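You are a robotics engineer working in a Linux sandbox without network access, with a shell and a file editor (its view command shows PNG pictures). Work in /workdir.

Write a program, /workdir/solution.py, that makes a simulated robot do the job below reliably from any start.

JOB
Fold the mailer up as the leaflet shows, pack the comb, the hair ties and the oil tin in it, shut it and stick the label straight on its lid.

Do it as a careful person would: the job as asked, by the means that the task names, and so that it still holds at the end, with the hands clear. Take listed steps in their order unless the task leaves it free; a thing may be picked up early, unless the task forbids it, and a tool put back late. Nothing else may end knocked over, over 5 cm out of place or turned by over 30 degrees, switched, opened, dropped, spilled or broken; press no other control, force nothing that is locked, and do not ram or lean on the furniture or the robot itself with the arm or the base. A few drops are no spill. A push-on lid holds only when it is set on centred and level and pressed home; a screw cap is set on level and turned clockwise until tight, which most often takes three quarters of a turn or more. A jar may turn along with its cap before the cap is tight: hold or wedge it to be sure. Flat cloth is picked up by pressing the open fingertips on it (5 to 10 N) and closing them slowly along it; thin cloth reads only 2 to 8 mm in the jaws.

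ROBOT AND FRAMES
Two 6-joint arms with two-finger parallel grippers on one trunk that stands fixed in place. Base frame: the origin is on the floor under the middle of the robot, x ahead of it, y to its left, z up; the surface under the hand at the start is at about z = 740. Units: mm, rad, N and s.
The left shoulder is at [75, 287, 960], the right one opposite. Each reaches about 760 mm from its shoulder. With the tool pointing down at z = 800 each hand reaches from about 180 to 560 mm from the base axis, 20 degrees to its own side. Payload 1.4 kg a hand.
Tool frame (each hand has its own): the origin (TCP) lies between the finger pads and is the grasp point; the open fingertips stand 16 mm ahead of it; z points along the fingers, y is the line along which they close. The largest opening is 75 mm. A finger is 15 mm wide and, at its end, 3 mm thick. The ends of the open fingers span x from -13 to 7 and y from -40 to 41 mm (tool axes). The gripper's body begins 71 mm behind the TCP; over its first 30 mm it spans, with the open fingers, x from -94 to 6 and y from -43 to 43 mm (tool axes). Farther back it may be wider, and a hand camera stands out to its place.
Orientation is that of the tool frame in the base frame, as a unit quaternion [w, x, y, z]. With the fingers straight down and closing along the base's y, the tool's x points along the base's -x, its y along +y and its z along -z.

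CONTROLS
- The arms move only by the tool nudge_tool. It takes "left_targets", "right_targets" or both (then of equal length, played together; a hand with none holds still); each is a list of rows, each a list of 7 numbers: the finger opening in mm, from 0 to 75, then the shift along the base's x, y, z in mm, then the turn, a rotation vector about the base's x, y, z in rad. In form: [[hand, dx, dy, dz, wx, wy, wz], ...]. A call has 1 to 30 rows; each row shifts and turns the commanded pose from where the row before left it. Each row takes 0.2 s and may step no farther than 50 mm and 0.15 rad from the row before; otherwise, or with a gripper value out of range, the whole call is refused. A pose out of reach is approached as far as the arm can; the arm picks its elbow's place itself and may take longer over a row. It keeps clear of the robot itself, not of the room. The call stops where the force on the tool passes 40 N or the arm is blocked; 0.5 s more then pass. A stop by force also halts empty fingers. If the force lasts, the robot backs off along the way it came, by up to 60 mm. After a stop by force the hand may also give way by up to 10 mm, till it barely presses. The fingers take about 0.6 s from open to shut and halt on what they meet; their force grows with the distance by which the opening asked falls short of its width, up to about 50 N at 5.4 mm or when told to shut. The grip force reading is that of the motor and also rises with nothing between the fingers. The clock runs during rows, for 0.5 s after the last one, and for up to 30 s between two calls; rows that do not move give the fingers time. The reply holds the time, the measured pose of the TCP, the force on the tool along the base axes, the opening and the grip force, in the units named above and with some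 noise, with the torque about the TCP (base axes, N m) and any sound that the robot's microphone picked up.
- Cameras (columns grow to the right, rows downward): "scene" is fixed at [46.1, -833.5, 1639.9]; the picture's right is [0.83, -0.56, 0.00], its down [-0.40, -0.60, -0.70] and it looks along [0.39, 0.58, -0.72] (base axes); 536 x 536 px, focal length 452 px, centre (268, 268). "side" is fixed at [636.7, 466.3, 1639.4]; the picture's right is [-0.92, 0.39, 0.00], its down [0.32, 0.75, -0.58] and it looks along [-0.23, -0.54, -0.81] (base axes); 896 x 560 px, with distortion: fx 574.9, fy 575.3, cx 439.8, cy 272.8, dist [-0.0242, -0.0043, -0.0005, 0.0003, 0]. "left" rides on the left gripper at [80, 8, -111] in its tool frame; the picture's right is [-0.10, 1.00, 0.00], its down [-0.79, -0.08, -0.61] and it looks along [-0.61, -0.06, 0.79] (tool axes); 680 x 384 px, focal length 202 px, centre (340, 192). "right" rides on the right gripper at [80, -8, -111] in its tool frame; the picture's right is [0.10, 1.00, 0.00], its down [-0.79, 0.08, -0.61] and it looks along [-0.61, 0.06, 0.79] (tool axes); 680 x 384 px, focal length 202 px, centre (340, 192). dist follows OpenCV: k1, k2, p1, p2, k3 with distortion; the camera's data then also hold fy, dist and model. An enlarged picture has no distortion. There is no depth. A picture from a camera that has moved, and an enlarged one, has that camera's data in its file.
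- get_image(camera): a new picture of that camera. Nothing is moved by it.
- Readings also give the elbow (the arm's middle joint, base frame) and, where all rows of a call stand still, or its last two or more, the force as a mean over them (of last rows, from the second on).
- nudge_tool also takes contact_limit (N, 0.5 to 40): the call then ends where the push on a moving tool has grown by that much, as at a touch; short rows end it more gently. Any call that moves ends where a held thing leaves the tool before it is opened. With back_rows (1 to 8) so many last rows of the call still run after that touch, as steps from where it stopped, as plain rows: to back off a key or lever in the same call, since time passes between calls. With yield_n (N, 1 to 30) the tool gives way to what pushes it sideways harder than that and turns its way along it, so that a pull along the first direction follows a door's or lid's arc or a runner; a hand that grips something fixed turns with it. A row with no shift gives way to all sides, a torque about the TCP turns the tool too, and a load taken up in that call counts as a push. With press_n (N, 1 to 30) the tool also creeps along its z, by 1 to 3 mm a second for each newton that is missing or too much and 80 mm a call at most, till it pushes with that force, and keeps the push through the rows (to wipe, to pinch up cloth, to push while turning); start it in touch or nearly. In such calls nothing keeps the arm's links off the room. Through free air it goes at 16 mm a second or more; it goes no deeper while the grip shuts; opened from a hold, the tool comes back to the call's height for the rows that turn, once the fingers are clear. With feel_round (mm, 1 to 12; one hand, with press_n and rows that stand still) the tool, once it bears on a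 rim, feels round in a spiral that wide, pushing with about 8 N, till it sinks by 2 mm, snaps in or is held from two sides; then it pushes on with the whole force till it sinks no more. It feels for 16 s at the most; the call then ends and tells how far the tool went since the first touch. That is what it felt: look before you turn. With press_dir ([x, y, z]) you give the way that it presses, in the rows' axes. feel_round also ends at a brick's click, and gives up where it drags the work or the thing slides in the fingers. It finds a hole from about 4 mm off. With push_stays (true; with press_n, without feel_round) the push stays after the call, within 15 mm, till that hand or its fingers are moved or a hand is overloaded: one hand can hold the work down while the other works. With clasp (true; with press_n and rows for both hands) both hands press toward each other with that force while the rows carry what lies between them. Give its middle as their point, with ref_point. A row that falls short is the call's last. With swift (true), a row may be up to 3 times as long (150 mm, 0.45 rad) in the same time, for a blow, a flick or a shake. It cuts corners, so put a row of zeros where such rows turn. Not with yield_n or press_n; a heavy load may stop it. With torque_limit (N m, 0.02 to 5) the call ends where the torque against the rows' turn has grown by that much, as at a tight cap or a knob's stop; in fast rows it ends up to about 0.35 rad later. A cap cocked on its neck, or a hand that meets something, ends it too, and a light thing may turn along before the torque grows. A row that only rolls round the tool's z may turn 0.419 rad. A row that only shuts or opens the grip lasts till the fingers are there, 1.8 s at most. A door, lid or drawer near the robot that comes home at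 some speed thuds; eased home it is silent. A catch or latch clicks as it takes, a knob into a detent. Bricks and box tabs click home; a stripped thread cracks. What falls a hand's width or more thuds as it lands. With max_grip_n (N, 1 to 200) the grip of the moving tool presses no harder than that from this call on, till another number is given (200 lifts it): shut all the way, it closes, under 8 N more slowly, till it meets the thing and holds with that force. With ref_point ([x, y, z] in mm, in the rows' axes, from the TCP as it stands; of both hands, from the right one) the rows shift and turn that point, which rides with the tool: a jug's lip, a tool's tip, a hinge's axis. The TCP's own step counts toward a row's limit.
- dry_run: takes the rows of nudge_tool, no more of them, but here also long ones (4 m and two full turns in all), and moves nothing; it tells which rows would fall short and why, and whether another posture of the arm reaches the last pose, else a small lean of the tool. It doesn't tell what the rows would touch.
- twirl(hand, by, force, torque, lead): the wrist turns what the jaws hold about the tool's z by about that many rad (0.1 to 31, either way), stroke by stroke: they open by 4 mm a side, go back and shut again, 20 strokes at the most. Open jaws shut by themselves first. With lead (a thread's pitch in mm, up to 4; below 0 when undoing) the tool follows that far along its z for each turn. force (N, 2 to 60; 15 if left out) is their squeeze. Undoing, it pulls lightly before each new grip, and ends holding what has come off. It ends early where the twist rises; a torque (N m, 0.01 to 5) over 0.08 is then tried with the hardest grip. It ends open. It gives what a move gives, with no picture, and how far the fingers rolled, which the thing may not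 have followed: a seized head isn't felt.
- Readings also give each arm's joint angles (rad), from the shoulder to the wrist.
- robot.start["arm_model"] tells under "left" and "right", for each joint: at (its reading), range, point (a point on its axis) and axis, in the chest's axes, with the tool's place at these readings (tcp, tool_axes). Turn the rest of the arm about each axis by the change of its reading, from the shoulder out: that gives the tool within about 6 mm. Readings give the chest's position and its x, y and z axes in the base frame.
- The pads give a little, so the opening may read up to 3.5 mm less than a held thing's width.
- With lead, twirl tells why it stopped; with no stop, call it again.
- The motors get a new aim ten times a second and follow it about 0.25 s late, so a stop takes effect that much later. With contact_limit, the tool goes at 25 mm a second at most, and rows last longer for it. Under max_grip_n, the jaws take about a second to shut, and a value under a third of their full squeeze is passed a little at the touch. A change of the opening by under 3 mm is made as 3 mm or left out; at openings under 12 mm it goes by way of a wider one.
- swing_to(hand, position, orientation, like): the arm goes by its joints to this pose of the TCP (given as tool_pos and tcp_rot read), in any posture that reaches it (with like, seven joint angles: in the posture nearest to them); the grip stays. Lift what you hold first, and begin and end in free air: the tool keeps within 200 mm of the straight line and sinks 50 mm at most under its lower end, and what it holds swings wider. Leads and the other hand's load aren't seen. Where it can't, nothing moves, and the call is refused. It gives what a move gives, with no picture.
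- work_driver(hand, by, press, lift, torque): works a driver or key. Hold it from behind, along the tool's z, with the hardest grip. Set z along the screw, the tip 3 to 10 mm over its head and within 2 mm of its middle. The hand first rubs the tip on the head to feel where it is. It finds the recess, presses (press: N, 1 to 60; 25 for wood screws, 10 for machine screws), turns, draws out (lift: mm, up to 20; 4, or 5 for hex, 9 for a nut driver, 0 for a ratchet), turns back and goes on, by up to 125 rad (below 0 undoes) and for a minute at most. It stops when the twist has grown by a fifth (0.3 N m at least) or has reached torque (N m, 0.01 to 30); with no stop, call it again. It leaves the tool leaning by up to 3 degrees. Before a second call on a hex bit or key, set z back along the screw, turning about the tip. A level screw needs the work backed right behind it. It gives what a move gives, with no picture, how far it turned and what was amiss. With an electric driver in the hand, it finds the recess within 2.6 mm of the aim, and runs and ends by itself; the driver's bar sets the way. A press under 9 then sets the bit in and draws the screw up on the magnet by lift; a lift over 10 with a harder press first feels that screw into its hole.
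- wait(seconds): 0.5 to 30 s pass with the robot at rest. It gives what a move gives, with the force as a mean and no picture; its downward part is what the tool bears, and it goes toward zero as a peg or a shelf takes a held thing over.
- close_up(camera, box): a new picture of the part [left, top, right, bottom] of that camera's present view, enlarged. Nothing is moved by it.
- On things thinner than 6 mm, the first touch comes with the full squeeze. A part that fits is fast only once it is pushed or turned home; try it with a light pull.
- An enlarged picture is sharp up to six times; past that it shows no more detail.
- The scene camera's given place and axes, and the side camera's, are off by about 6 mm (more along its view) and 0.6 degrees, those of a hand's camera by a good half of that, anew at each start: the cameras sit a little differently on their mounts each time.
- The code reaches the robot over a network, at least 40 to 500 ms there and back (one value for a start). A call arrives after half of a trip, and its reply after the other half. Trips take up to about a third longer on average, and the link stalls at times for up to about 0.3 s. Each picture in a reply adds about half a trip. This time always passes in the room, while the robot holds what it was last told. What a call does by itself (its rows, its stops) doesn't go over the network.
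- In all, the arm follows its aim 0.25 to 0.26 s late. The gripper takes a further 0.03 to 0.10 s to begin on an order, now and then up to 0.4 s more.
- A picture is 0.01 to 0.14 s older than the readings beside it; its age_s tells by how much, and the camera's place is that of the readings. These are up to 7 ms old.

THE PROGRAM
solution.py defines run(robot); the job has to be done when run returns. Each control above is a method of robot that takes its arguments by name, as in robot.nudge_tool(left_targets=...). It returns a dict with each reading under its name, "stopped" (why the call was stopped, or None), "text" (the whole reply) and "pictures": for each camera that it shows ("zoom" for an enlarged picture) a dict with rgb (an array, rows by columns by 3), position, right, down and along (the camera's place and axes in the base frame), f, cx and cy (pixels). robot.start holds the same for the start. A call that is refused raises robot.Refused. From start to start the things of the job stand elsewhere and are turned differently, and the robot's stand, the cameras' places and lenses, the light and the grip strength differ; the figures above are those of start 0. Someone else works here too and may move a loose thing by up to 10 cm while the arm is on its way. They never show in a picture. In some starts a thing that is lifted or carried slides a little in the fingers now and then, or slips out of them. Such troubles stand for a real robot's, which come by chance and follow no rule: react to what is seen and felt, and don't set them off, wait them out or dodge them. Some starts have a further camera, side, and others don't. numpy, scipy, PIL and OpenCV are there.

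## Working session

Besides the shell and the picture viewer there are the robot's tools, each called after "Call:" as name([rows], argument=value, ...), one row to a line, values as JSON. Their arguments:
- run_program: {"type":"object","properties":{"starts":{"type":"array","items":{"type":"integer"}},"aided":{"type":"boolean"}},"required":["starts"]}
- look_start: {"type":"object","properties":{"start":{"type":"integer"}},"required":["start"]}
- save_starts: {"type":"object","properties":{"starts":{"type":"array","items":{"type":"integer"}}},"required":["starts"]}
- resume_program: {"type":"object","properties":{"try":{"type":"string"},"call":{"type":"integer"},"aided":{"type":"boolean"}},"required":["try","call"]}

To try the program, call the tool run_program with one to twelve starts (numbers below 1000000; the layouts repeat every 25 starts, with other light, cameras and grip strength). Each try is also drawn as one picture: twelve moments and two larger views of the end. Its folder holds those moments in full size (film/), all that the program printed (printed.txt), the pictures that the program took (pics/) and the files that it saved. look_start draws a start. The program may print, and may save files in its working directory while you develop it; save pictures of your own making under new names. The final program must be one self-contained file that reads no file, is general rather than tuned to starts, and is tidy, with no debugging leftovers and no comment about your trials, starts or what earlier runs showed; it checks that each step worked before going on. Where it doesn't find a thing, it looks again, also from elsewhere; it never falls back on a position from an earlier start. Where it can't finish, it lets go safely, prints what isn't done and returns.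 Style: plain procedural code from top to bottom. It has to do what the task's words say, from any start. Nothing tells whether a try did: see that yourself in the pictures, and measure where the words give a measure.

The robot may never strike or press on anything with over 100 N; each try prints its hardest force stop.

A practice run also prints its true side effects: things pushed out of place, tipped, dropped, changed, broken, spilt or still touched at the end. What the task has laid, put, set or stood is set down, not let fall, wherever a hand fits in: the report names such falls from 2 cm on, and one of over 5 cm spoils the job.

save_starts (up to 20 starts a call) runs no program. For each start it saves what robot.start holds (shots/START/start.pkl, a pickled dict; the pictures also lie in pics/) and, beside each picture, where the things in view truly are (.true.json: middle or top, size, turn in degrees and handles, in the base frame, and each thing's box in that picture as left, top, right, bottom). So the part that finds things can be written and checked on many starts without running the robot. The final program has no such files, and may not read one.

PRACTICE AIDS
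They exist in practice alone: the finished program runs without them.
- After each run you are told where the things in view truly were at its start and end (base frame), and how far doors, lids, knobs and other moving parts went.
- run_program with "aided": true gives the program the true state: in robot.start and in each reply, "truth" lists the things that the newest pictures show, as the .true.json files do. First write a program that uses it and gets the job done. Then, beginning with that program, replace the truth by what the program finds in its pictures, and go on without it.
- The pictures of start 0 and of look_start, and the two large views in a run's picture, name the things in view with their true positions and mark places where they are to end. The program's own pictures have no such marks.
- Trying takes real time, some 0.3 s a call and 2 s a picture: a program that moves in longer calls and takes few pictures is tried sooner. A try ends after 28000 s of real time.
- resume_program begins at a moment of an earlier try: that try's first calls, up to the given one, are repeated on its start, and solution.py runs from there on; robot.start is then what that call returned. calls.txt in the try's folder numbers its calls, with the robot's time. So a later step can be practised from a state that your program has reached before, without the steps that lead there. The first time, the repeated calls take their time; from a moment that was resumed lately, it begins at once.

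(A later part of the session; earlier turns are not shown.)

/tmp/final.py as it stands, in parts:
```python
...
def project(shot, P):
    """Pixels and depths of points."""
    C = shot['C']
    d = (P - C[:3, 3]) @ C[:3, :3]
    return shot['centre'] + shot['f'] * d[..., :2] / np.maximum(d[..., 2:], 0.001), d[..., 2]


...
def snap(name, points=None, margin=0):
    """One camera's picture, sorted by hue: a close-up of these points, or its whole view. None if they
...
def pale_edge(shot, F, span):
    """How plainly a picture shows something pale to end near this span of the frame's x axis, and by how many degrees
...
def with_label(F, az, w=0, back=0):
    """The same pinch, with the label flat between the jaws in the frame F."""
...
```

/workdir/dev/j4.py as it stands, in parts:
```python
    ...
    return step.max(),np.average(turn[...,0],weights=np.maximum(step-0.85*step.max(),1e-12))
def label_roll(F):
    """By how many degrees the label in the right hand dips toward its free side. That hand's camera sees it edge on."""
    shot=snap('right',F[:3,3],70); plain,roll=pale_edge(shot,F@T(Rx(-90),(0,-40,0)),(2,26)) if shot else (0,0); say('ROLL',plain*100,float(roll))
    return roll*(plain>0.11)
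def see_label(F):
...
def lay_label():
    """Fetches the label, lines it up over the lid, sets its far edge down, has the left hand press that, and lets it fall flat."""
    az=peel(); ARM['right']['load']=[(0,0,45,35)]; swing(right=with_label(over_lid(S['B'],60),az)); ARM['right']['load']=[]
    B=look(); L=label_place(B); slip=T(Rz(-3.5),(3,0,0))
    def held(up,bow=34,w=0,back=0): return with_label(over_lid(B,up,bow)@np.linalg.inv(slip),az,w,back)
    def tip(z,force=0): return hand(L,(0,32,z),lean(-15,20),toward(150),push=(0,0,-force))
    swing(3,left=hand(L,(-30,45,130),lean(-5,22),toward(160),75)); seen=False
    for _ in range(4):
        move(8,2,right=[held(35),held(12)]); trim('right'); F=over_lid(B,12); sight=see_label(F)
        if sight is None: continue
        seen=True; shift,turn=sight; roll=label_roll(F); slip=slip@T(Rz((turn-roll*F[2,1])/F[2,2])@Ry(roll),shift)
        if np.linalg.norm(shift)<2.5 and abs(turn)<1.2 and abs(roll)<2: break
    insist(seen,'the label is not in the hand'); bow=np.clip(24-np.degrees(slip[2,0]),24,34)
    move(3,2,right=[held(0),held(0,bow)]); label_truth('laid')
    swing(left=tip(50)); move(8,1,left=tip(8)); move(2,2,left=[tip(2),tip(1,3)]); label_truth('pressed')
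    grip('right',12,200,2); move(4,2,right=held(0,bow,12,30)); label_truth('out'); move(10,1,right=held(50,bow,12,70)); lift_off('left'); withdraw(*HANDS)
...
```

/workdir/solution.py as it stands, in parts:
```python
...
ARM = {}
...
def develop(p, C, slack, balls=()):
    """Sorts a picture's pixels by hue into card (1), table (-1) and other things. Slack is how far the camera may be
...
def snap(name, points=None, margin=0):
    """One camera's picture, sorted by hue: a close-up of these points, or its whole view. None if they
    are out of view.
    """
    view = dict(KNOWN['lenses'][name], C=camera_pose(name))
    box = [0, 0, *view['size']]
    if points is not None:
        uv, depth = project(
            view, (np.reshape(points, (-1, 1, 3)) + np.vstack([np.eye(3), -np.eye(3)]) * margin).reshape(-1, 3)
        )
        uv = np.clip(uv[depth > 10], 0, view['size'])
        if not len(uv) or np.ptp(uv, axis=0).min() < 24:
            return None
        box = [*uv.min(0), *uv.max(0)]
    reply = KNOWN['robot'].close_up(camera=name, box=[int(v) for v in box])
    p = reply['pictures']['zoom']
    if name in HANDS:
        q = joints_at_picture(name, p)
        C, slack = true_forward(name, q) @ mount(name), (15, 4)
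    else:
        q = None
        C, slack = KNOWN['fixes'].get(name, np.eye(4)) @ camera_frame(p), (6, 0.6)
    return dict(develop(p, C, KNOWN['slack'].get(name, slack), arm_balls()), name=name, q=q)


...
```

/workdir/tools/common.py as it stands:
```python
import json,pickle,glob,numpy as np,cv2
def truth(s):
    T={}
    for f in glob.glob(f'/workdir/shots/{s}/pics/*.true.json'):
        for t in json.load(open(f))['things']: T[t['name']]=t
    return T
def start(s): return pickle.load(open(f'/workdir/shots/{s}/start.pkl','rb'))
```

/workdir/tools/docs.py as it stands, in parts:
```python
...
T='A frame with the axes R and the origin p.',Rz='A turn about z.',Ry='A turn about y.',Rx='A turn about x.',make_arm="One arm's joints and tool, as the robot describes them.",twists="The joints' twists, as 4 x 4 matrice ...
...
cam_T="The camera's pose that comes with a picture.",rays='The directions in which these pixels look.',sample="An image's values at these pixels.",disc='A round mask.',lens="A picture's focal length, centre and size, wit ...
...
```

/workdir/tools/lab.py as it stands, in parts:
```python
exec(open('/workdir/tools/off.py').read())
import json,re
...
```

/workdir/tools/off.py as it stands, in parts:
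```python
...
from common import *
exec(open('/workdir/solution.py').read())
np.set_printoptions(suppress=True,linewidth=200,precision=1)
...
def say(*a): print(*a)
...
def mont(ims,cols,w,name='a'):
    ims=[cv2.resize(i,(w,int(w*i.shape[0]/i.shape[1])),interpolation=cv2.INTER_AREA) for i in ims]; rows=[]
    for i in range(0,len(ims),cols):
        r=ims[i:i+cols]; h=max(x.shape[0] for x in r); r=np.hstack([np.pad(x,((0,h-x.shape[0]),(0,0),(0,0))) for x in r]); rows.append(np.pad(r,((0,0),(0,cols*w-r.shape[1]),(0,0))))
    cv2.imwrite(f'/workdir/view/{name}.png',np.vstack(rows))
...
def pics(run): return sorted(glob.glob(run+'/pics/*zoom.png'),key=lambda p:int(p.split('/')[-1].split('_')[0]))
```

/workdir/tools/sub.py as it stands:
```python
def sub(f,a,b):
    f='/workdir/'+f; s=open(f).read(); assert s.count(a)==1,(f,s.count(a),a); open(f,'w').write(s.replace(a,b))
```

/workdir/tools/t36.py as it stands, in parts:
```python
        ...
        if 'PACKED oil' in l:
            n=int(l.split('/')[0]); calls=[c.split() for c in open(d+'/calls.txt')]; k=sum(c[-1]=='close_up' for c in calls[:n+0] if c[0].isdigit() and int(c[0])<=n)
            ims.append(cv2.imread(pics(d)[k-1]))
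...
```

```bash
cd /workdir; cat dev/kin.py dev/cal.py dev/dbg.py | cut -c1-260; grep -n "def develop" -A16 dev/vis.py | cut -c1-260; grep -n "def sample" -A5 dev/vis.py;  grep -n "def project" -A8 dev/vis.py
```

```text
import math
import re
import cv2
import numpy as np
from scipy.optimize import least_squares
from scipy.spatial.distance import cdist
from scipy.spatial.transform import Rotation as Rot
A=lambda *v: np.array(v[0] if len(v)==1 else v,float)
def rot(v): return cv2.Rodrigues(np.asarray(v,float).reshape(3,1))[0]
def rvec(R): return Rot.from_matrix(R).as_rotvec()
def qmat(q): return Rot.from_quat([q[1],q[2],q[3],q[0]]).as_matrix()
def unit(v): v=np.asarray(v,float); return v/np.linalg.norm(v)
def T(R=None,p=(0,0,0)):
    M=np.eye(4)
    if R is not None: M[:3,:3]=R
    M[:3,3]=p; return M
def Rz(deg): return rot([0,0,np.radians(deg)])
def Ry(deg): return rot([0,np.radians(deg),0])
def Rx(deg): return rot([np.radians(deg),0,0])
DOWN=np.diag([-1.,1,-1])
J=[0,1,3,4,5,6]
def make_arm(start,h):
    m=start['arm_model'][h]; C=A(start['chest position'])
    U,_,V=np.linalg.svd(A(m['tool_axes']).T)
    arm=dict(at=A(m['at'])[J],lo=A(m['range'])[J,0],hi=A(m['range'])[J,1],pt=A(m['point'])[J]+C,ax=A([unit(m['axis'][j]) for j in J]),tool=T(U@V,A(m['tcp'])+C))
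    return dict(arm,twist=twists(arm))
def fk(arm,q,full=False):
    """The tool's pose at these joint angles (or at a stack of them); with full, also the joints' places and axes."""
    M=np.eye(4); P=[];X=[]
    for i,(p,x) in enumerate(zip(arm['pt'],arm['ax'])):
        P.append(M[...,:3,:3]@p+M[...,:3,3]); X.append(M[...,:3,:3]@x)
        W=arm['twist'][i]; t=(q[...,i]-arm['at'][i])[...,None,None]
        M=M@(np.eye(4)+np.sin(t)*W+(1-np.cos(t))*(W@W))
    M=M@arm['tool']
    return (M,A(np.broadcast_arrays(*P)),A(np.broadcast_arrays(*X))) if full else M
def twists(arm):
    W=np.zeros((6,4,4))
    for i,(p,x) in enumerate(zip(arm['pt'],arm['ax'])): W[i,:3,:3]=np.cross(np.eye(3),x); W[i,:3,3]=np.cross(p,x)
    return W
def jac(arm,q):
    M,P,X=fk(arm,q,True)
    return M,np.vstack([np.cross(X,M[:3,3]-P).T,X.T])
def ik(arm,G,q,offset=0,margin=0.03,n=40):
    q=A(q).copy(); W=A(1,1,1,200,200,200)
    for _ in range(n):
        M,Jm=jac(arm,q); e=np.r_[G[:3,3]-M[:3,3],rvec(G[:3,:3]@M[:3,:3].T)]*W
        if np.linalg.norm(e)<0.2: break
        Jw=Jm*W[:,None]; d=np.linalg.solve(Jw.T@Jw+25*np.eye(6),Jw.T@e)
        q=np.clip(q+d*min(1,0.4/np.abs(d).max()),arm['lo']+offset+margin,arm['hi']+offset-margin)
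    return q,np.linalg.norm(e)
def pose(r,h): return T(qmat(r[h+'_tcp_rot']),r[h+'_tool_pos'])
def seen_q(h,p):
    """The joint angles at which a hand's picture was taken."""
    a=ARM[h]
    return ik(a,cam_T(p)@np.linalg.inv(a['cam']),a['q'],0,-0.1)[0]-PLAY*a['lead']
def sight_blank(shot,B):
    """The camera's pose over the flat blank and that pose's covariance, or None."""
    found=search_place([shot],B,{},45,8); shot=dict(shot,C=B@np.linalg.inv(found)@shot['C'])
    fit=refine([shot],B,{},{},dict(B=B,bends={},reach=1e-3),(14,9,5,3,3))
    if fit['count']>50 and fit['share']>0.6: return fit['shots'][0]['C'],fit['cover'][3:9,3:9]
def calibrate(views,B):
    """Fits the arms' errors to their cameras' views of the blank. Gives the blank's place."""
    prior=np.r_[[2.5]*6,5,5,5,.7,.7,.7,3,3,3,.35,.35,.35]; play=np.diag([.5,.5,.5,.15,.15,.15])**2
    weights=[np.linalg.cholesky(np.linalg.inv(cover+play)).T for _,_,_,cover in views]
    def misses(x):
        shift=nudged(B,*x[:3])@np.linalg.inv(B); cal=dict(left=x[3:21],right=x[21:]); out=[x[:3]/20,x[3:]/np.r_[prior,prior]]
        for (h,q,C,_),W in zip(views,weights):
            a,b=true_fk(h,q,cal[h])@mount(h,cal[h]),shift@C
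            out.append(W@np.r_[a[:3,3]-b[:3,3],np.degrees(rvec(a[:3,:3]@b[:3,:3].T))])
        return np.concatenate(out)
    fit=least_squares(misses,np.r_[0,0,0,ARM['left']['cal'],ARM['right']['cal']],loss='soft_l1',f_scale=2,x_scale=np.r_[5,5,1,prior,prior],ftol=1e-4); x=fit.x
    ARM['left']['cal'],ARM['right']['cal']=x[3:21],x[21:]
    return nudged(B,*x[:3])
import os,pickle,time,json,traceback
np.set_printoptions(suppress=True,linewidth=250,precision=1)
TRUTH={}; OPT=json.load(open('/workdir/opt.json'))
def say(*a):
    with open('out.txt','a') as f: print('%d/%.0f'%(S.get('calls',0),S.get('clock',0)),*[np.round(x,1) if isinstance(x,(np.ndarray,float)) else x for x in a],file=f)
def note(r,cam=None):
    S['calls']=S.get('calls',0)+1; S['clock']=r.get('clock',S.get('clock',0))
    for t in r.get('truth') or []: TRUTH[t['name']]=dict(t,at=S['calls'])
    if r.get('stopped'): say('STOPPED',r['stopped'][:90])
    x=[l[:170] for l in r['text'].split('\n') if l and not l.startswith(('clock','left_','right_','chest','stops so far','stopped in','left joints','right joints','truth'))]
    if x and 'left_width' in r: say('TEXT',x)
    if cam: S['npic']=S.get('npic',0)+1
def short(n): return ''.join(w[0] for w in n.split()[1:]) if n!='mailer lid' else 'lid'
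def angles(): return ' '.join(('%s=%.0f'%(short(n),t['now'])) for n,t in sorted(TRUTH.items()) if 'now' in t and not (S.get('late') and abs(t['now']-90)<5 and re.search('ear|er wall|top',n)) and abs(t['now'])>2 and t['at']==S['calls'])
def tpose(n):
    t=TRUTH[n]; return S.get('off',np.eye(4))@T(Rz(t['yaw']),(*t['centre'][:2],740))
def dB(B,B1): t=np.linalg.inv(B)@B1; return A(t[0,3],t[1,3],heading(t[:3,0])).round().astype(int)
def tie_truth(n):
    if TRUTH: S['off']=np.eye(4); say('views',n,'frame off',dB(S['B'],tpose('mailer'))); S['off']=S['B']@np.linalg.inv(tpose('mailer'))
def rep(tag,h):
    I=np.linalg.inv(S['B']); p=TIP; f=lambda v:v.round().astype(int)
    say(tag,h[0],f(pt(I@here(h),p)),'e',f(pt(I@here(h),p)-pt(I@aim(h),p)),'F',f(I[:3,:3]@A(S['r'][h+'_ft_force'])),'w',width(h),'o',f(pt(I@here(OTHER[h]),p)-pt(I@aim(OTHER[h]),p)),'B',dB(S['B'],tpose('mailer')) if TRUTH else '',angles())
def key(n):
    w=n.split()[1:]; s={'left':-1,'right':1}.get(w[0]); n=' '.join(w[1:] if s else w)
    n={'front wall':'front','back wall':'back','tuck flap':'flap','outer wall':'outer','inner wall':'inner','wall top':'top','lid wing':'wing'}.get(n,n)
    return (n,s) if s else n
def nm(k): return k if isinstance(k,str) else k[0].replace(' ear','E')+'-+'[k[1]>0]
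def saw(fit,spread,wide):
    tb={key(n):t['now'] for n,t in TRUTH.items() if 'now' in t and t['at']>S['calls']-5}
    o=' '.join('%s %.0f(%.0f)%s'%(nm(k),fit['bends'][k],fit['doubt'][k],'/%.0f'%tb[k] if k in tb else '') for k in NAMES[1:] if k in spread or k in tb and abs(tb[k]-fit['bends'][k])>5)
    S['looks']=S.get('looks',0)+1
    say('LOOK%d'%S['looks'],''.join(s['name'][:2] for s in fit['shots']),'r%d n%d s%.2f b%.1f'%(wide,fit['count'],fit['share'],fit['blur']),'mv',dB(S['B'],fit['B']),'err',dB(tpose('mailer'),fit['B']) if TRUTH else '',o)
    pickle.dump(dict(npic=S['npic'],shots=[{k:s[k] for k in('name','C','f','centre','size','slack')} for s in fit['shots']],C0=[camera_pose(s['name']) for s in fit['shots']],B=fit['B'],bends=fit['bends'],B0=S['B'],bends0=S['bends'],spread=spread,wide=wide,ball
def found(name,F):
    say('FOUND',name,F[:2,3],round(heading(F[:3,0])),'mis %.1f'%S['misfit'],'err',dB(tpose(name),F) if name in TRUTH else '','pic',S['npic']); return F
def goods_truth(name):
    if TRUTH: say('IN',name,dB(tpose('mailer'),tpose(name)),TRUTH[name]['centre'][2],TRUTH[name]['tilt'])
def mark(name):
    say('MARK',name,'cpu %.0f'%time.process_time(),time.strftime('%H:%M:%S'))
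    if name=='packing': S['late']=1
    pickle.dump((ARM,{k:v for k,v in S.items() if k not in('robot','r')},TRUTH),open('mark_%s.pkl'%name.replace(' ','_'),'wb'))
    if name==OPT.get('stop'): raise SystemExit
def failed(name,trouble):
    say('FAILED',name,trouble,[f.name for f in traceback.extract_tb(trouble.__traceback__)][1:])
    if OPT.get('halt'): raise SystemExit
def begin(robot,steps):
    if 'arm_model' in robot.start and robot.start['clock']<1: setup(robot); S['calls']=-1; note(robot.start); return 0
    arm,st,tr=pickle.load(open('/workdir/runs/%s/mark_%s.pkl'%(OPT['run'],OPT['from'].replace(' ','_')),'rb')); ARM.update(arm); S.update({'fast':{},**st},robot=robot,r=robot.start,npic=0); TRUTH.update(tr)
    return [s[0] for s in steps].index(OPT.get('as',OPT['from']))
def label_truth(tag):
    if TRUTH: t=TRUTH['label']; say('LABEL',tag,dB(tpose('mailer'),tpose('label')),t['tilt'],t['foot_top_z'],angles())
def saw_label(F,seen):
    say('SEELABEL',[np.round([m,*(G[:2,3]-(500,0)),heading(G[:3,0])%180-90],1).tolist() for m,G in sorted(seen,key=lambda p:p[0])[:2]]); label_truth('seen')
    pickle.dump(dict(npic=S['npic'],F=F,C={n:camera_pose(n) for n in S['lenses']},balls=arm_balls()),open('labels.pkl','ab'))
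def rp(tag,h):
    I=np.linalg.inv(S['B']); f=lambda v:','.join(map(str,v.round().astype(int))); k=h[0]
    say(tag,f(pt(I@here(h),TIP)),'e',f(pt(I@here(h),TIP)-pt(I@aim(h),TIP)),'F',f(I[:3,:3]@A(S['r'][h+'_ft_force'])),'w',width(h),S['r'][h+'_finger_force'],'B',f(dB(S['B'],tpose('mailer'))),' '.join(x for x in angles().split() if re.match('bw|fw|lid|%s(iw|ow|wt
17:def develop(p,C,slack,balls=()):
18-    """Sorts a picture's pixels by hue into card (1), table (-1) and other things.
19-    Slack is how far the camera may be off, and the balls stand for the arms."""
20-    rgb=cv2.GaussianBlur(p['rgb'].astype('f4'),(0,0),0.6); red,green,blue=cv2.split(rgb); warm,yellow=red-green,green-blue
21-    wood=(warm>0.14*red+2)&(yellow>0.65*warm)&(yellow<1.6*warm)&(red<235)
22-    ratio=float(np.median(yellow[wood]/warm[wood])) if wood.sum()>3000 else 1.
23-    burnt=np.clip((red-232)/16,0,1); burnt*=cv2.GaussianBlur(burnt,(0,0),4)>0.33
24-    warm=np.maximum(warm,0.23*green*burnt)
25-    pink=0.66*ratio*warm-yellow; tint=np.minimum(pink,warm-0.07*red)/(red+30)
26-    wood=(pink<0)&(warm>0.08*red)&(yellow<2.2*ratio*warm)
27-    shot=dict(lens(p,C),rgb=rgb,slack=slack,pink=pink,tint=tint)
28-    hidden=cv2.morphologyEx(((tint<0)&~wood).astype('u1'),cv2.MORPH_OPEN,disc(2+2.3*p['f']/max(C[2,3]-TABLE,120)))
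29-    arms=covered(shot,balls)
30-    return dict(shot,arms=arms,clear=1-(cv2.dilate(hidden,disc(3))|arms).astype('f4'),kind=((tint>0)-(wood&(hidden==0)).astype('f4'))*(1-arms))
31-def lens(p,C): return dict(f=p['f'],centre=A(p['cx'],p['cy']),size=A(p['rgb'].shape[1::-1]),C=C)
32-def covered(shot,balls):
33-    """The part of the picture that these balls hide."""
13:def sample(image,uv):
14-    uv=(uv-0.5).astype('f4')
15-    return cv2.remap(image,uv[...,0],uv[...,1],cv2.INTER_LINEAR)
16-def disc(radius): return cv2.getStructuringElement(cv2.MORPH_ELLIPSE,(2*int(radius)+1,)*2)
17-def develop(p,C,slack,balls=()):
18-    """Sorts a picture's pixels by hue into card (1), table (-1) and other things.
2:def project(shot,P):
3-    """Pixels and depths of points."""
4-    C=shot['C']; d=(P-C[:3,3])@C[:3,:3]
5-    return shot['centre']+shot['f']*d[...,:2]/np.maximum(d[...,2:],1e-3),d[...,2]
6-def rays(shot,uv):
7-    d=(uv-shot['centre'])/shot['f']
8-    return np.concatenate([d,np.ones_like(d[...,:1])],-1)@shot['C'][:3,:3].T
9-def on_level(shot,uv,z):
10-    """Where the rays of these pixels meet the level z."""
```

```bash
cd /workdir; sh tools/mk.sh >/dev/null 2>&1; cp solution.py old/devbuild.py; cp old/final_089.py solution.py; cat tools/mk.sh; sed -i "s#/workdir/solution.py#/workdir/old/devbuild.py#" tools/off.py; grep -l "solution.py" tools/*; cat > /tmp/r.py <<'E'
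exec(open('/workdir/tools/off.py').read())
import json,re,os
ims=[]
for run in sorted(glob.glob('/workdir/runs/089_*')):
    calls=[l.split() for l in open(run+'/calls.txt')]
    # groups of close_ups
    kinds=''.join('c' if c[3]=='close_up' else 'n' for c in calls)
    P=pics(run); idx=np.cumsum([k=='c' for k in kinds])
    groups=[(m.start(),m.end()) for m in re.finditer('c+',kinds)]
    j0=json.load(open(run+'/pics/000_right.json'))
    out=[]
    for a,b in groups[-12:]:
        js=[json.load(open(P[idx[i]-1][:-4]+'.json')) for i in range(a,b)]
        if b-a>=4 and np.allclose(js[-1]['position'],js[1]['position'],atol=1):
            out.append((P[idx[b-1]-1],js[-1]))
    res=[]
    for k,(fn,j) in enumerate(out):
        C=ARM['right']['cam']
        shot=dict(develop(dict(rgb=cv2.imread(fn)[...,::-1],f=j['f'],cx=j['cx'],cy=j['cy']),C,(1,1)),name='right')
        Cw=cam_T(j); Rm=C[:3,:3].T@Cw[:3,:3]
        res.append((fn.split('/')[-1][:3],np.round(j['along'],2).tolist(),np.round(j['right'],2).tolist()))
        if k==0: ims.append(cv2.putText(cv2.imread(fn),run[-3:],(10,60),0,2,(0,0,0),4))
    print(run[-3:],res)
mont(ims,6,320)
E
python3 /tmp/r.py
```

```text
cd /workdir; cat dev/kin.py dev/box.py dev/mot.py dev/vis.py dev/cal.py dev/goods.py dev/see.py dev/j1.py dev/j2.py dev/j3.py dev/j4.py dev/dbg.py dev/main.py dev/exp.py > solution.py; python3 -m py_compile solution.py
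tools/final.py
tools/mk.sh
tools/mock.py
406 [('834', [0.63, 0.56, -0.54], [0.43, 0.32, 0.84]), ('842', [0.81, 0.29, -0.51], [0.3, 0.55, 0.78]), ('853', [0.8, 0.34, -0.5], [0.21, 0.61, 0.77]), ('862', [0.79, 0.36, -0.49], [0.18, 0.63, 0.76])]
410 [('882', [0.62, 0.46, -0.63], [-0.46, -0.43, -0.77]), ('891', [0.61, 0.49, -0.62], [-0.47, -0.41, -0.78])]
412 [('852', [0.67, 0.43, -0.6], [-0.45, -0.4, -0.8]), ('861', [0.68, 0.43, -0.6], [-0.4, -0.48, -0.78])]
414 [('839', [0.62, 0.45, -0.64], [-0.5, -0.41, -0.76]), ('847', [0.61, 0.45, -0.65], [-0.43, -0.5, -0.75])]
415 [('856', [0.65, 0.43, -0.63], [-0.47, -0.43, -0.77]), ('862', [0.64, 0.44, -0.63], [-0.41, -0.5, -0.76])]
416 [('797', [0.84, 0.22, -0.49], [0.39, 0.37, 0.84]), ('803', [0.88, 0.09, -0.46], [0.4, 0.38, 0.83])]
417 [('836', [0.61, 0.51, -0.61], [-0.48, -0.38, -0.79]), ('846', [0.63, 0.5, -0.59], [-0.4, -0.44, -0.8]), ('856', [0.62, 0.5, -0.61], [-0.39, -0.47, -0.79]), ('865', [0.61, 0.52, -0.6], [-0.4, -0.45, -0.8])]
418 [('847', [0.62, 0.53, -0.58], [-0.49, -0.32, -0.81]), ('857', [0.61, 0.53, -0.59], [-0.41, -0.42, -0.81]), ('866', [0.61, 0.55, -0.57], [-0.41, -0.4, -0.82])]
419 [('889', [0.66, 0.48, -0.58], [-0.47, -0.35, -0.81])]
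420 [('889', [0.65, 0.51, -0.57], [-0.45, -0.35, -0.82]), ('899', [0.65, 0.5, -0.57], [-0.44, -0.37, -0.82])]
421 [('910', [0.67, 0.62, -0.41], [0.25, 0.34, 0.91]), ('916', [0.84, 0.35, -0.41], [0.26, 0.4, 0.88]), ('922', [0.89, 0.31, -0.34], [0.12, 0.56, 0.82]), ('930', [0.88, 0.35, -0.32], [0.06, 0.59, 0.8])]
424 [('931', [0.64, 0.46, -0.61], [-0.46, -0.41, -0.79]), ('941', [0.66, 0.44, -0.61], [-0.4, -0.48, -0.78]), ('950', [0.64, 0.47, -0.61], [-0.39, -0.48, -0.78]), ('959', [0.66, 0.45, -0.6], [-0.39, -0.48, -0.79])]
```

View /workdir/view/a.png

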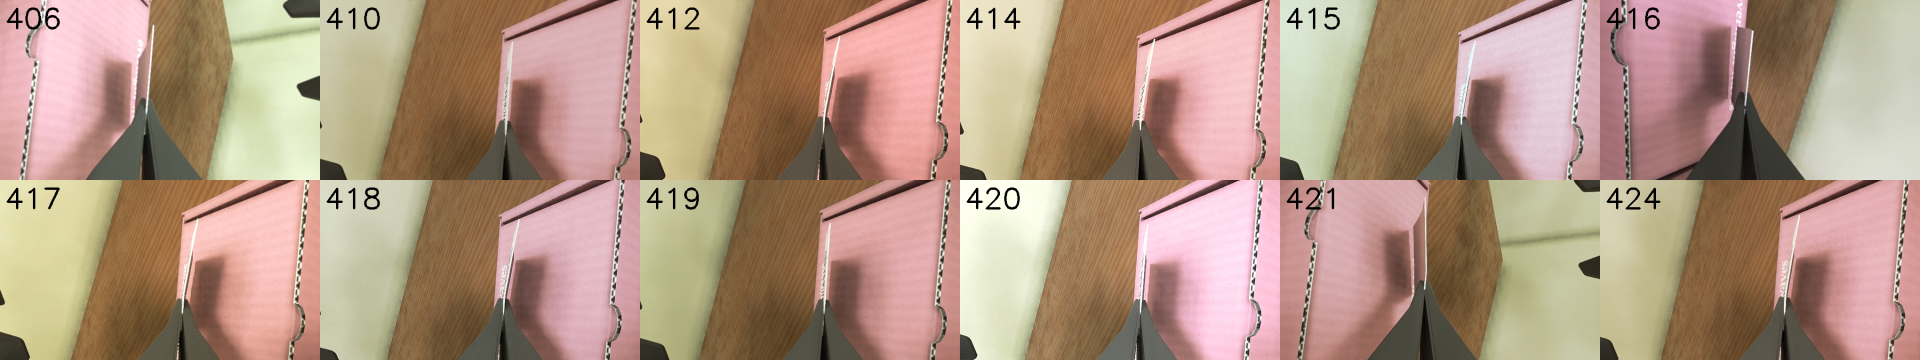

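```bash
cd /workdir; cat > /tmp/r.py <<'E'
exec(open('/workdir/tools/off.py').read())
import json,re,os
ims=[]
for run,n in (('406',834),('416',797),('421',910),('410',882),('424',931),('417',836)):
    fn=f'/workdir/runs/089_start{run}/pics/{n}_zoom.png'; j=json.load(open(fn[:-4]+'.json'))
    for az in (50,) if run in('410','424','417') else (130,110):
        G=with_label(np.linalg.inv(T(Rz(-3.5),(3,0,0))),az)['G']; C=G@ARM['right']['cam']
        shot=dict(develop(dict(rgb=cv2.imread(fn)[...,::-1],f=j['f'],cx=j['cx'],cy=j['cy']),C,(1,1)),name='right')
        print(run,az,[np.round(pale_edge(shot,T(Rx(-90),(0,-40,0)),sp),2).tolist() for sp in ((2,26),(-26,-2))])
        im=cv2.imread(fn)
        for P,c in (([(-30,-40,0),(30,-40,0)],(0,255,0)),([(-30,40,0),(30,40,0)],(255,0,0))):
            uv=project(shot,A(P))[0].astype(int)
            for u in uv: cv2.circle(im,tuple(u),5,c,-1)
        ims.append(cv2.putText(im,f'{run} {az}',(10,60),0,2,(0,0,0),4))
mont(ims,5,380)
E
python3 /tmp/r.py
```

```text
406 130 [[0.12, 10.68], [0.22, 0.63]]
406 110 [[0.08, 14.84], [0.22, -0.38]]
416 130 [[0.14, 1.76], [0.19, 1.81]]
416 110 [[0.12, 14.13], [0.23, 0.43]]
421 130 [[0.13, -3.64], [0.22, -4.89]]
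421 110 [[0.11, 8.37], [0.23, -5.97]]
410 50 [[0.19, -0.06], [0.15, -0.86]]
424 50 [[0.24, 5.71], [0.13, 0.98]]
417 50 [[0.25, 6.42], [0.15, 2.48]]
```

View /workdir/view/a.png

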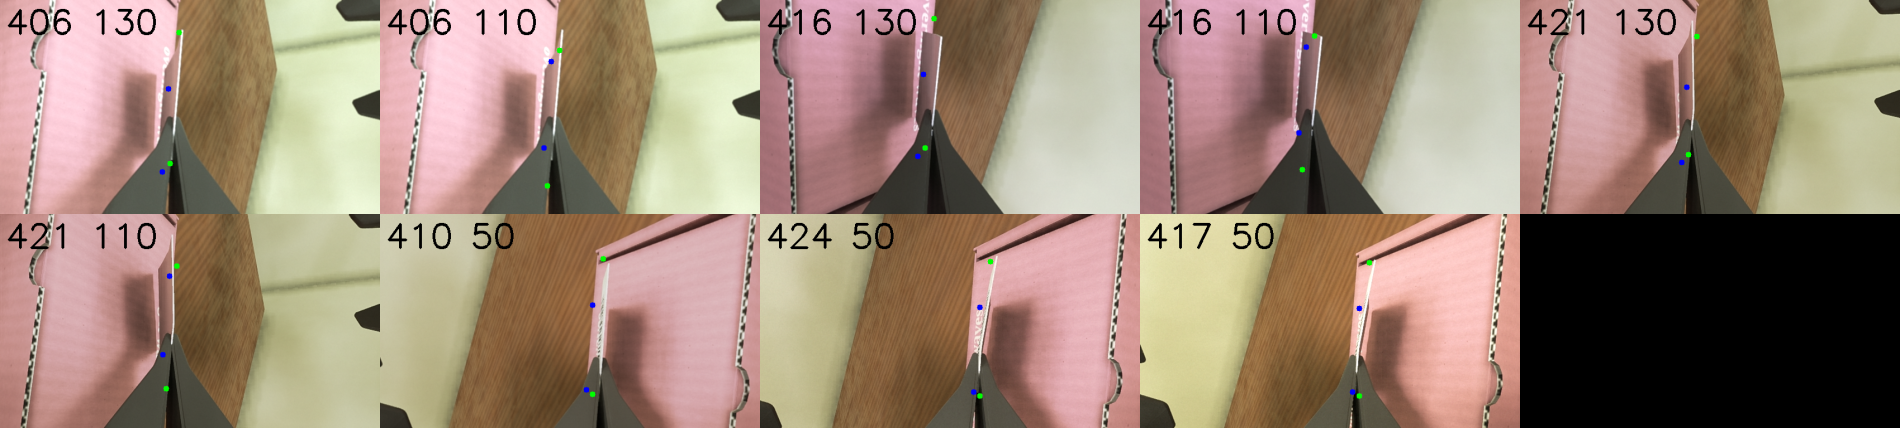

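```bash
cd /workdir; cat > /tmp/e.py <<'E'
import sys; sys.path.insert(0,'/workdir/tools')
from sub import sub
sub('dev/j4.py','''def label_roll(F):
    """By how many degrees the label in the right hand dips toward its free side. That hand's camera sees it edge on."""
    shot=snap('right',F[:3,3],70); plain,roll=pale_edge(shot,F@T(Rx(-90),(0,-40,0)),(2,26)) if shot else (0,0); say('ROLL',plain*100,float(roll))
    return roll*(plain>0.11)''','''def label_roll(F,free):
    """By how many degrees the label in the right hand dips along its x axis. That hand's camera sees its free side edge on."""
    shot=snap('right',F[:3,3],70); plain,roll=pale_edge(shot,F@T(Rx(-90),(0,-40,0)),(2*free,26*free)) if shot else (0,0); say('ROLL',plain*100,float(roll))
    return roll*(plain>0.15)''')
sub('dev/j4.py',"slip=T(Rz(-3.5),(3,0,0))","free=1 if az<100 else -1; slip=T(Rz(-3.5*free),(3*free,0,0))")
sub('dev/j4.py',"roll=label_roll(F);","roll=label_roll(F,free);")
sub('dev/j4.py',"24-np.degrees(slip[2,0])","24-free*np.degrees(slip[2,0])")
sub('dev/j4.py',"""75)); seen=False
    for _ in range(4):""","""75)); seen=False
    for _ in range(5):""")
E
python3 /tmp/e.py; cat dev/j1.py
```

```text
GOODS={'comb':(560,(0,3),0),'hair ties':(340,(30,-13),5),'oil tin':(440,(-42,-14),6)}
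def footprint(name,F):
    """Points that fill a thing's outline on the table."""
    length,breadth,_=SIZES[name]; grid=np.mgrid[-1:1:9j,-1:1:5j].reshape(2,-1).T
    if name=='oil tin': grid=grid/np.maximum(np.linalg.norm(grid,axis=1,keepdims=True),1)
    return pt(F,np.c_[grid*(length,breadth)/2,0*grid[:,0]])[:,:2]
def elbow_room(name,F):
    """How far a thing at F would lie from the other goods and from the mailer."""
    others=[footprint(other,G) for other,G in S['goods'].items() if other!=name]
    card=[pt(M,np.c_[RIM,0*RIM_PANEL][RIM_PANEL==k])[:,:2] for k,M in enumerate(panel_frames(S['B'],S['bends']))]
    return cdist(footprint(name,F),np.vstack(others+card)).min()
def radial(h,F): return heading(F[:3,3]-ARM[h]['pt'][0])
def round_thing(F,tilt,z=7,w=75): return hand(F,(2,0,z),lean(0,tilt),toward(180),w)
def grasp(name,F,tilts):
    """The thing's frame, turned away from the left arm, and the first of these tilts at which that arm can take it; or None."""
    if name=='oil tin': F=station(*F[:2,3],radial('left',F))
    elif F[:3,0]@toward(radial('left',F))<0: F=F@T(Rz(180))
    return next(((F,tilt) for tilt in tilts if reachable('left',round_thing(F,tilt),round_thing(F,tilt,80))),None)
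def holds_thing(name): return abs(width('left')-SIZES[name][1]+1.5)<6
def take_up(name,tilts):
    """Lifts one of the goods a little with the left hand. Gives its frame and the hand's tilt, or None if it is out of reach."""
    for _ in range(8):
        plan=grasp(name,S['goods'][name],tilts)
        if plan is None: return None
        swing(3,left=round_thing(*plan,80)); S['goods'][name]=find(name,plan[0]); closer=grasp(name,S['goods'][name],plan[1:])
        if closer is None or np.any(A(offset(plan[0],closer[0]))>15) or gap(here('left'),round_thing(*plan,80)['G'])[0]>30: continue
        move(12,3,left=[round_thing(*closer,45),round_thing(*closer)]); trim('left')
        if pt(here('left'),TIP)[2]<TABLE+13: grip('left',0,15,6)
        rep('got '+name,'left')
        if holds_thing(name): rise(30,10,'left')
        if holds_thing(name): return closer
        grip('left',75); rise(80,20,'left'); S['goods'][name]=find(name,closer[0])
    raise RuntimeError(f'the {name} will not stay in the hand')
TILTS=(22,10,32,0,40,-15)
def draw_in(name):
    """Draws a thing that lies too far off nearer: with a fingertip behind it, or else by its near end."""
    F=S['goods'][name]; az=radial('left',F); length,breadth,_=SIZES[name]
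    if name=='oil tin': F=station(*F[:2,3],az)
    turn=90*round((az-heading(F[:3,0]))/90); F=F@T(Rz(turn)); half=(breadth if turn%180 else length)/2
    def hook(F,tilt,z=6,out=0): return hand(WORLD,pt(F,(half+18+out,0,z-TABLE)),lean(az,tilt),toward(az+90))
    def nip(F,tilt,z=6,_=0): return round_thing(F@T(None,(9-half,0,0)),tilt,z+3,None)
    ways=[(hook,tilt) for tilt in (25,38,45,52,58)]+[(nip,tilt) for tilt in (40,45,48,50) if turn%180==0]
    reach,tilt=next(((reach,tilt) for reach,tilt in ways if reachable('left',reach(F,tilt),reach(F,tilt,60))),(None,None))
    insist(reach,f'the {name} is out of reach')
    def fine(F1): return min(elbow_room(name,between(F,F1,t)) for t in (.3,.6,1))>min(12,elbow_room(name,F)-3)
    ends=[T(None,toward((az+radial('left',F@T(None,(400,0,0))))/2+180+turn)*far)@F for far in (50,80,110,140,170) for turn in (0,-20,20,-40,40)]
    F1=next((F1 for F1 in ends if fine(F1) and grasp(name,T(None,toward(az)*20)@F1,(32,22))),ends[10])
    swing(3,left=dict(reach(F,tilt,60),w=0 if reach is hook else 75)); S['goods'][name]=find(name,F)
    if offset(F,S['goods'][name])[0]>8: return
    move(8,2,left=[reach(F,tilt,25),reach(F,tilt)]); grip('left',0,15,4); rep('draw %d'%offset(F,F1)[0],'left')
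    move(8,2,left=[reach(between(F,F1,t),tilt,6,-10) for t in (0.3,1)]); rep('drawn','left')
    if reach is nip: grip('left',75,200,2)
    move(12,0,left=[reach(F1,tilt,14),reach(F1,tilt,70)]); S['goods'][name]=find(name,F1)
def parked(name):
    F=S['goods'][name]
    fine=footprint(name,F)[:,1].min()>385 and elbow_room(name,F)>14 and grasp(name,F,TILTS[:1])
    return bool(fine) and abs(F[0,3]-GOODS[name][0])<abs(berth(name,TILTS[0])[0,3]-GOODS[name][0])+45
def berth(name,tilt):
    """A free place for a thing, to the left of the work."""
    places=[station(x,y,yaw) for x in range(315,630,15) for y in (430,455,480) for yaw in (10,35,60)]
    places.sort(key=lambda F:abs(F[0,3]-GOODS[name][0])+2*abs(F[1,3]-450)+heading(F[:3,0]))
    for F in places:
        if footprint(name,F)[:,1].min()>395 and elbow_room(name,F)>24 and grasp(name,F,(tilt,)) and grasp(name,F,TILTS[:1]): return F
    raise RuntimeError(f'there is no room to put the {name} aside')
def put_aside(name,tilt):
    """Carries the thing in the left hand low over the table to a free place."""
    F1=S['goods'][name]=berth(name,tilt)
    move(20,0,left=round_thing(F1,tilt,37,0))
    if not holds_thing(name): grip('left',75); rise(60,20,'left'); S['goods'][name]=find(name); return
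    move(8,2,left=round_thing(F1,tilt,6,0)); rep('set '+name,'left'); grip('left',75,200,2); rise(75,25,'left'); S['goods'][name]=find(name,F1)
def park(name):
    for _ in range(6):
        if parked(name): return
        plan=take_up(name,TILTS)
        if plan: put_aside(name,plan[1])
        else: draw_in(name)
    insist(parked(name),f'the {name} is in the way')
def clear_table():
    """Puts the goods aside, within the left hand's reach."""
    tilts={name:(grasp(name,F,TILTS) or (F,90))[1] for name,F in S['goods'].items()}
    for name in sorted(GOODS,key=lambda name:(tilts[name],-S['goods'][name][1,3])): park(name)
HOLDS=[(s*x,y) for s in (1,-1) for x,y in ((110,20),(110,-20),(195,0),(120,90),(120,-90),(55,180))]+[(0,-90),(0,20),(0,140),(0,215)]
def on_blank(h,B,p,z,push=(0,0,0)): return hand(WORLD,pt(B,(*p,z-TABLE)),lean(90*SIDE[h],15),toward(180+60*SIDE[h]),0,push=push)
def plan_slide(B,B1):
    """A point on the blank for each hand, by which they can slide it from B to B1; or None."""
    path=[between(B,B1,t) for t in np.linspace(0,1,6)]
    tracks={p:A([pt(F,(*p,0)) for F in path]) for p in HOLDS}
    def strain(h,p): return np.abs(np.linalg.norm((tracks[p]-ARM[h]['pt'][0])[:,:2],axis=1)-370).max()
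    fit={h:[p for p in HOLDS if strain(h,p)<150 and reachable(h,*(on_blank(h,F,p,3) for F in (B,B1)))] for h in HANDS}
    pairs=[(a,b) for a in fit['left'] for b in fit['right'] if (tracks[a]-tracks[b])[:,1].min()>140 and math.dist(a,b)>180]
    return min((dict(zip(HANDS,pair)) for pair in pairs),key=lambda holds:sum(strain(*item) for item in holds.items()),default=None)
def off_feeder(B,B1):
    """Whether the flat blank gets from B to B1 without coming nearer to the feeder than it may."""
    def apart(F): return distance(corners(F,{}),S['blocks'][:1]).min()
    return min(apart(between(B,B1,t)) for t in np.linspace(0.2,1,5))>min(20,apart(B)-2)
def slide(goal):
    """Slides the flat blank to a place under two fingertips, in as many stages as that takes."""
    for _ in range(9):
        B=look(free=HANDS); far,turn=offset(B,goal)
        if far<10 and turn<4: return
        stages=[T(None,(0,aside,0))@between(B,goal,share) for share in (1,.6,.4,.25,.15) for aside in (0,50)[:1+(share<1)] if share*turn<70]
        B1,holds=next(((B1,holds) for B1 in stages if off_feeder(B,B1) and (holds:=plan_slide(B,B1))),(None,None))
        insist(holds,'the blank cannot be slid into place'); say('slide',B[:2,3],heading(B[:3,0]),B1[:2,3],heading(B1[:3,0]),holds)
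        def drawn(h,t):
            F,p=between(B,B1,t),holds[h]
            return on_blank(h,F,p,3,3.5*unit(pt(between(B,B1,t+.05),(*p,0))-pt(between(B,B1,t-.05),(*p,0)))-(0,0,5))
        swing(**{h:on_blank(h,B,holds[h],70) for h in HANDS})
        if offset(B,look())[0]>10: continue
        move(12,2,**{h:[on_blank(h,B,holds[h],6),on_blank(h,B,holds[h],3,(0,0,-5))] for h in HANDS})
        move(8,3,**{h:[drawn(h,t) for t in np.linspace(0,1,6)] for h in HANDS})
        move(15,0,**{h:[on_blank(h,B1,holds[h],4),on_blank(h,B1,holds[h],100)] for h in HANDS}); S['B']=B1; look(reach=18)
    raise RuntimeError('the blank will not slide into place')
def bench(x,y,yaw):
    """A place to work on the mailer. Those for work on its right side keep away from a feeder that stands close."""
    return station(x,y+(y>0)*np.clip(S['label'][1,3]+285,0,40),yaw)
```

Call:
look_start(start=11)

```text
clock: 0.0
left_tool_pos: [298.2, 451.9, 953.6]
left_tcp_rot: [-0.001, -0.004, 1.0, 0.004]
left_ft_force: [-0.2, 0.8, 0.1]
left_torque: [0.02, -0.04, 0.0]
left_width: 75.1
left_finger_force: 0.0
left_joint angles: [-0.49, 0.187, 0.0, 1.724, 1.227, 1.578, -0.482]
left_elbow: [121.0, 333.1, 1219.0]
right_tool_pos: [270.1, 11.9, 979.2]
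right_tcp_rot: [0.002, -0.01, 1.0, 0.004]
right_ft_force: [-0.1, 0.8, -0.2]
right_torque: [-0.04, 0.01, 0.02]
right_width: 75.1
right_finger_force: 0.0
right_joint angles: [0.888, 0.518, 0.0, 1.171, 1.445, 1.569, 0.869]
right_elbow: [155.0, -183.1, 1189.0]
chest position: [-0.1, 0.1, 959.8]
chest axes: [[1.0, 0.0, 0.0], [0.0, 1.0, 0.0], [0.0, 0.0, 1.0]]
pictures: runs/090_start11/pics/000_scene.png, runs/090_start11/pics/000_right.png, runs/090_start11/pics/000_left.png, runs/090_start11/pics/000_side.png
```

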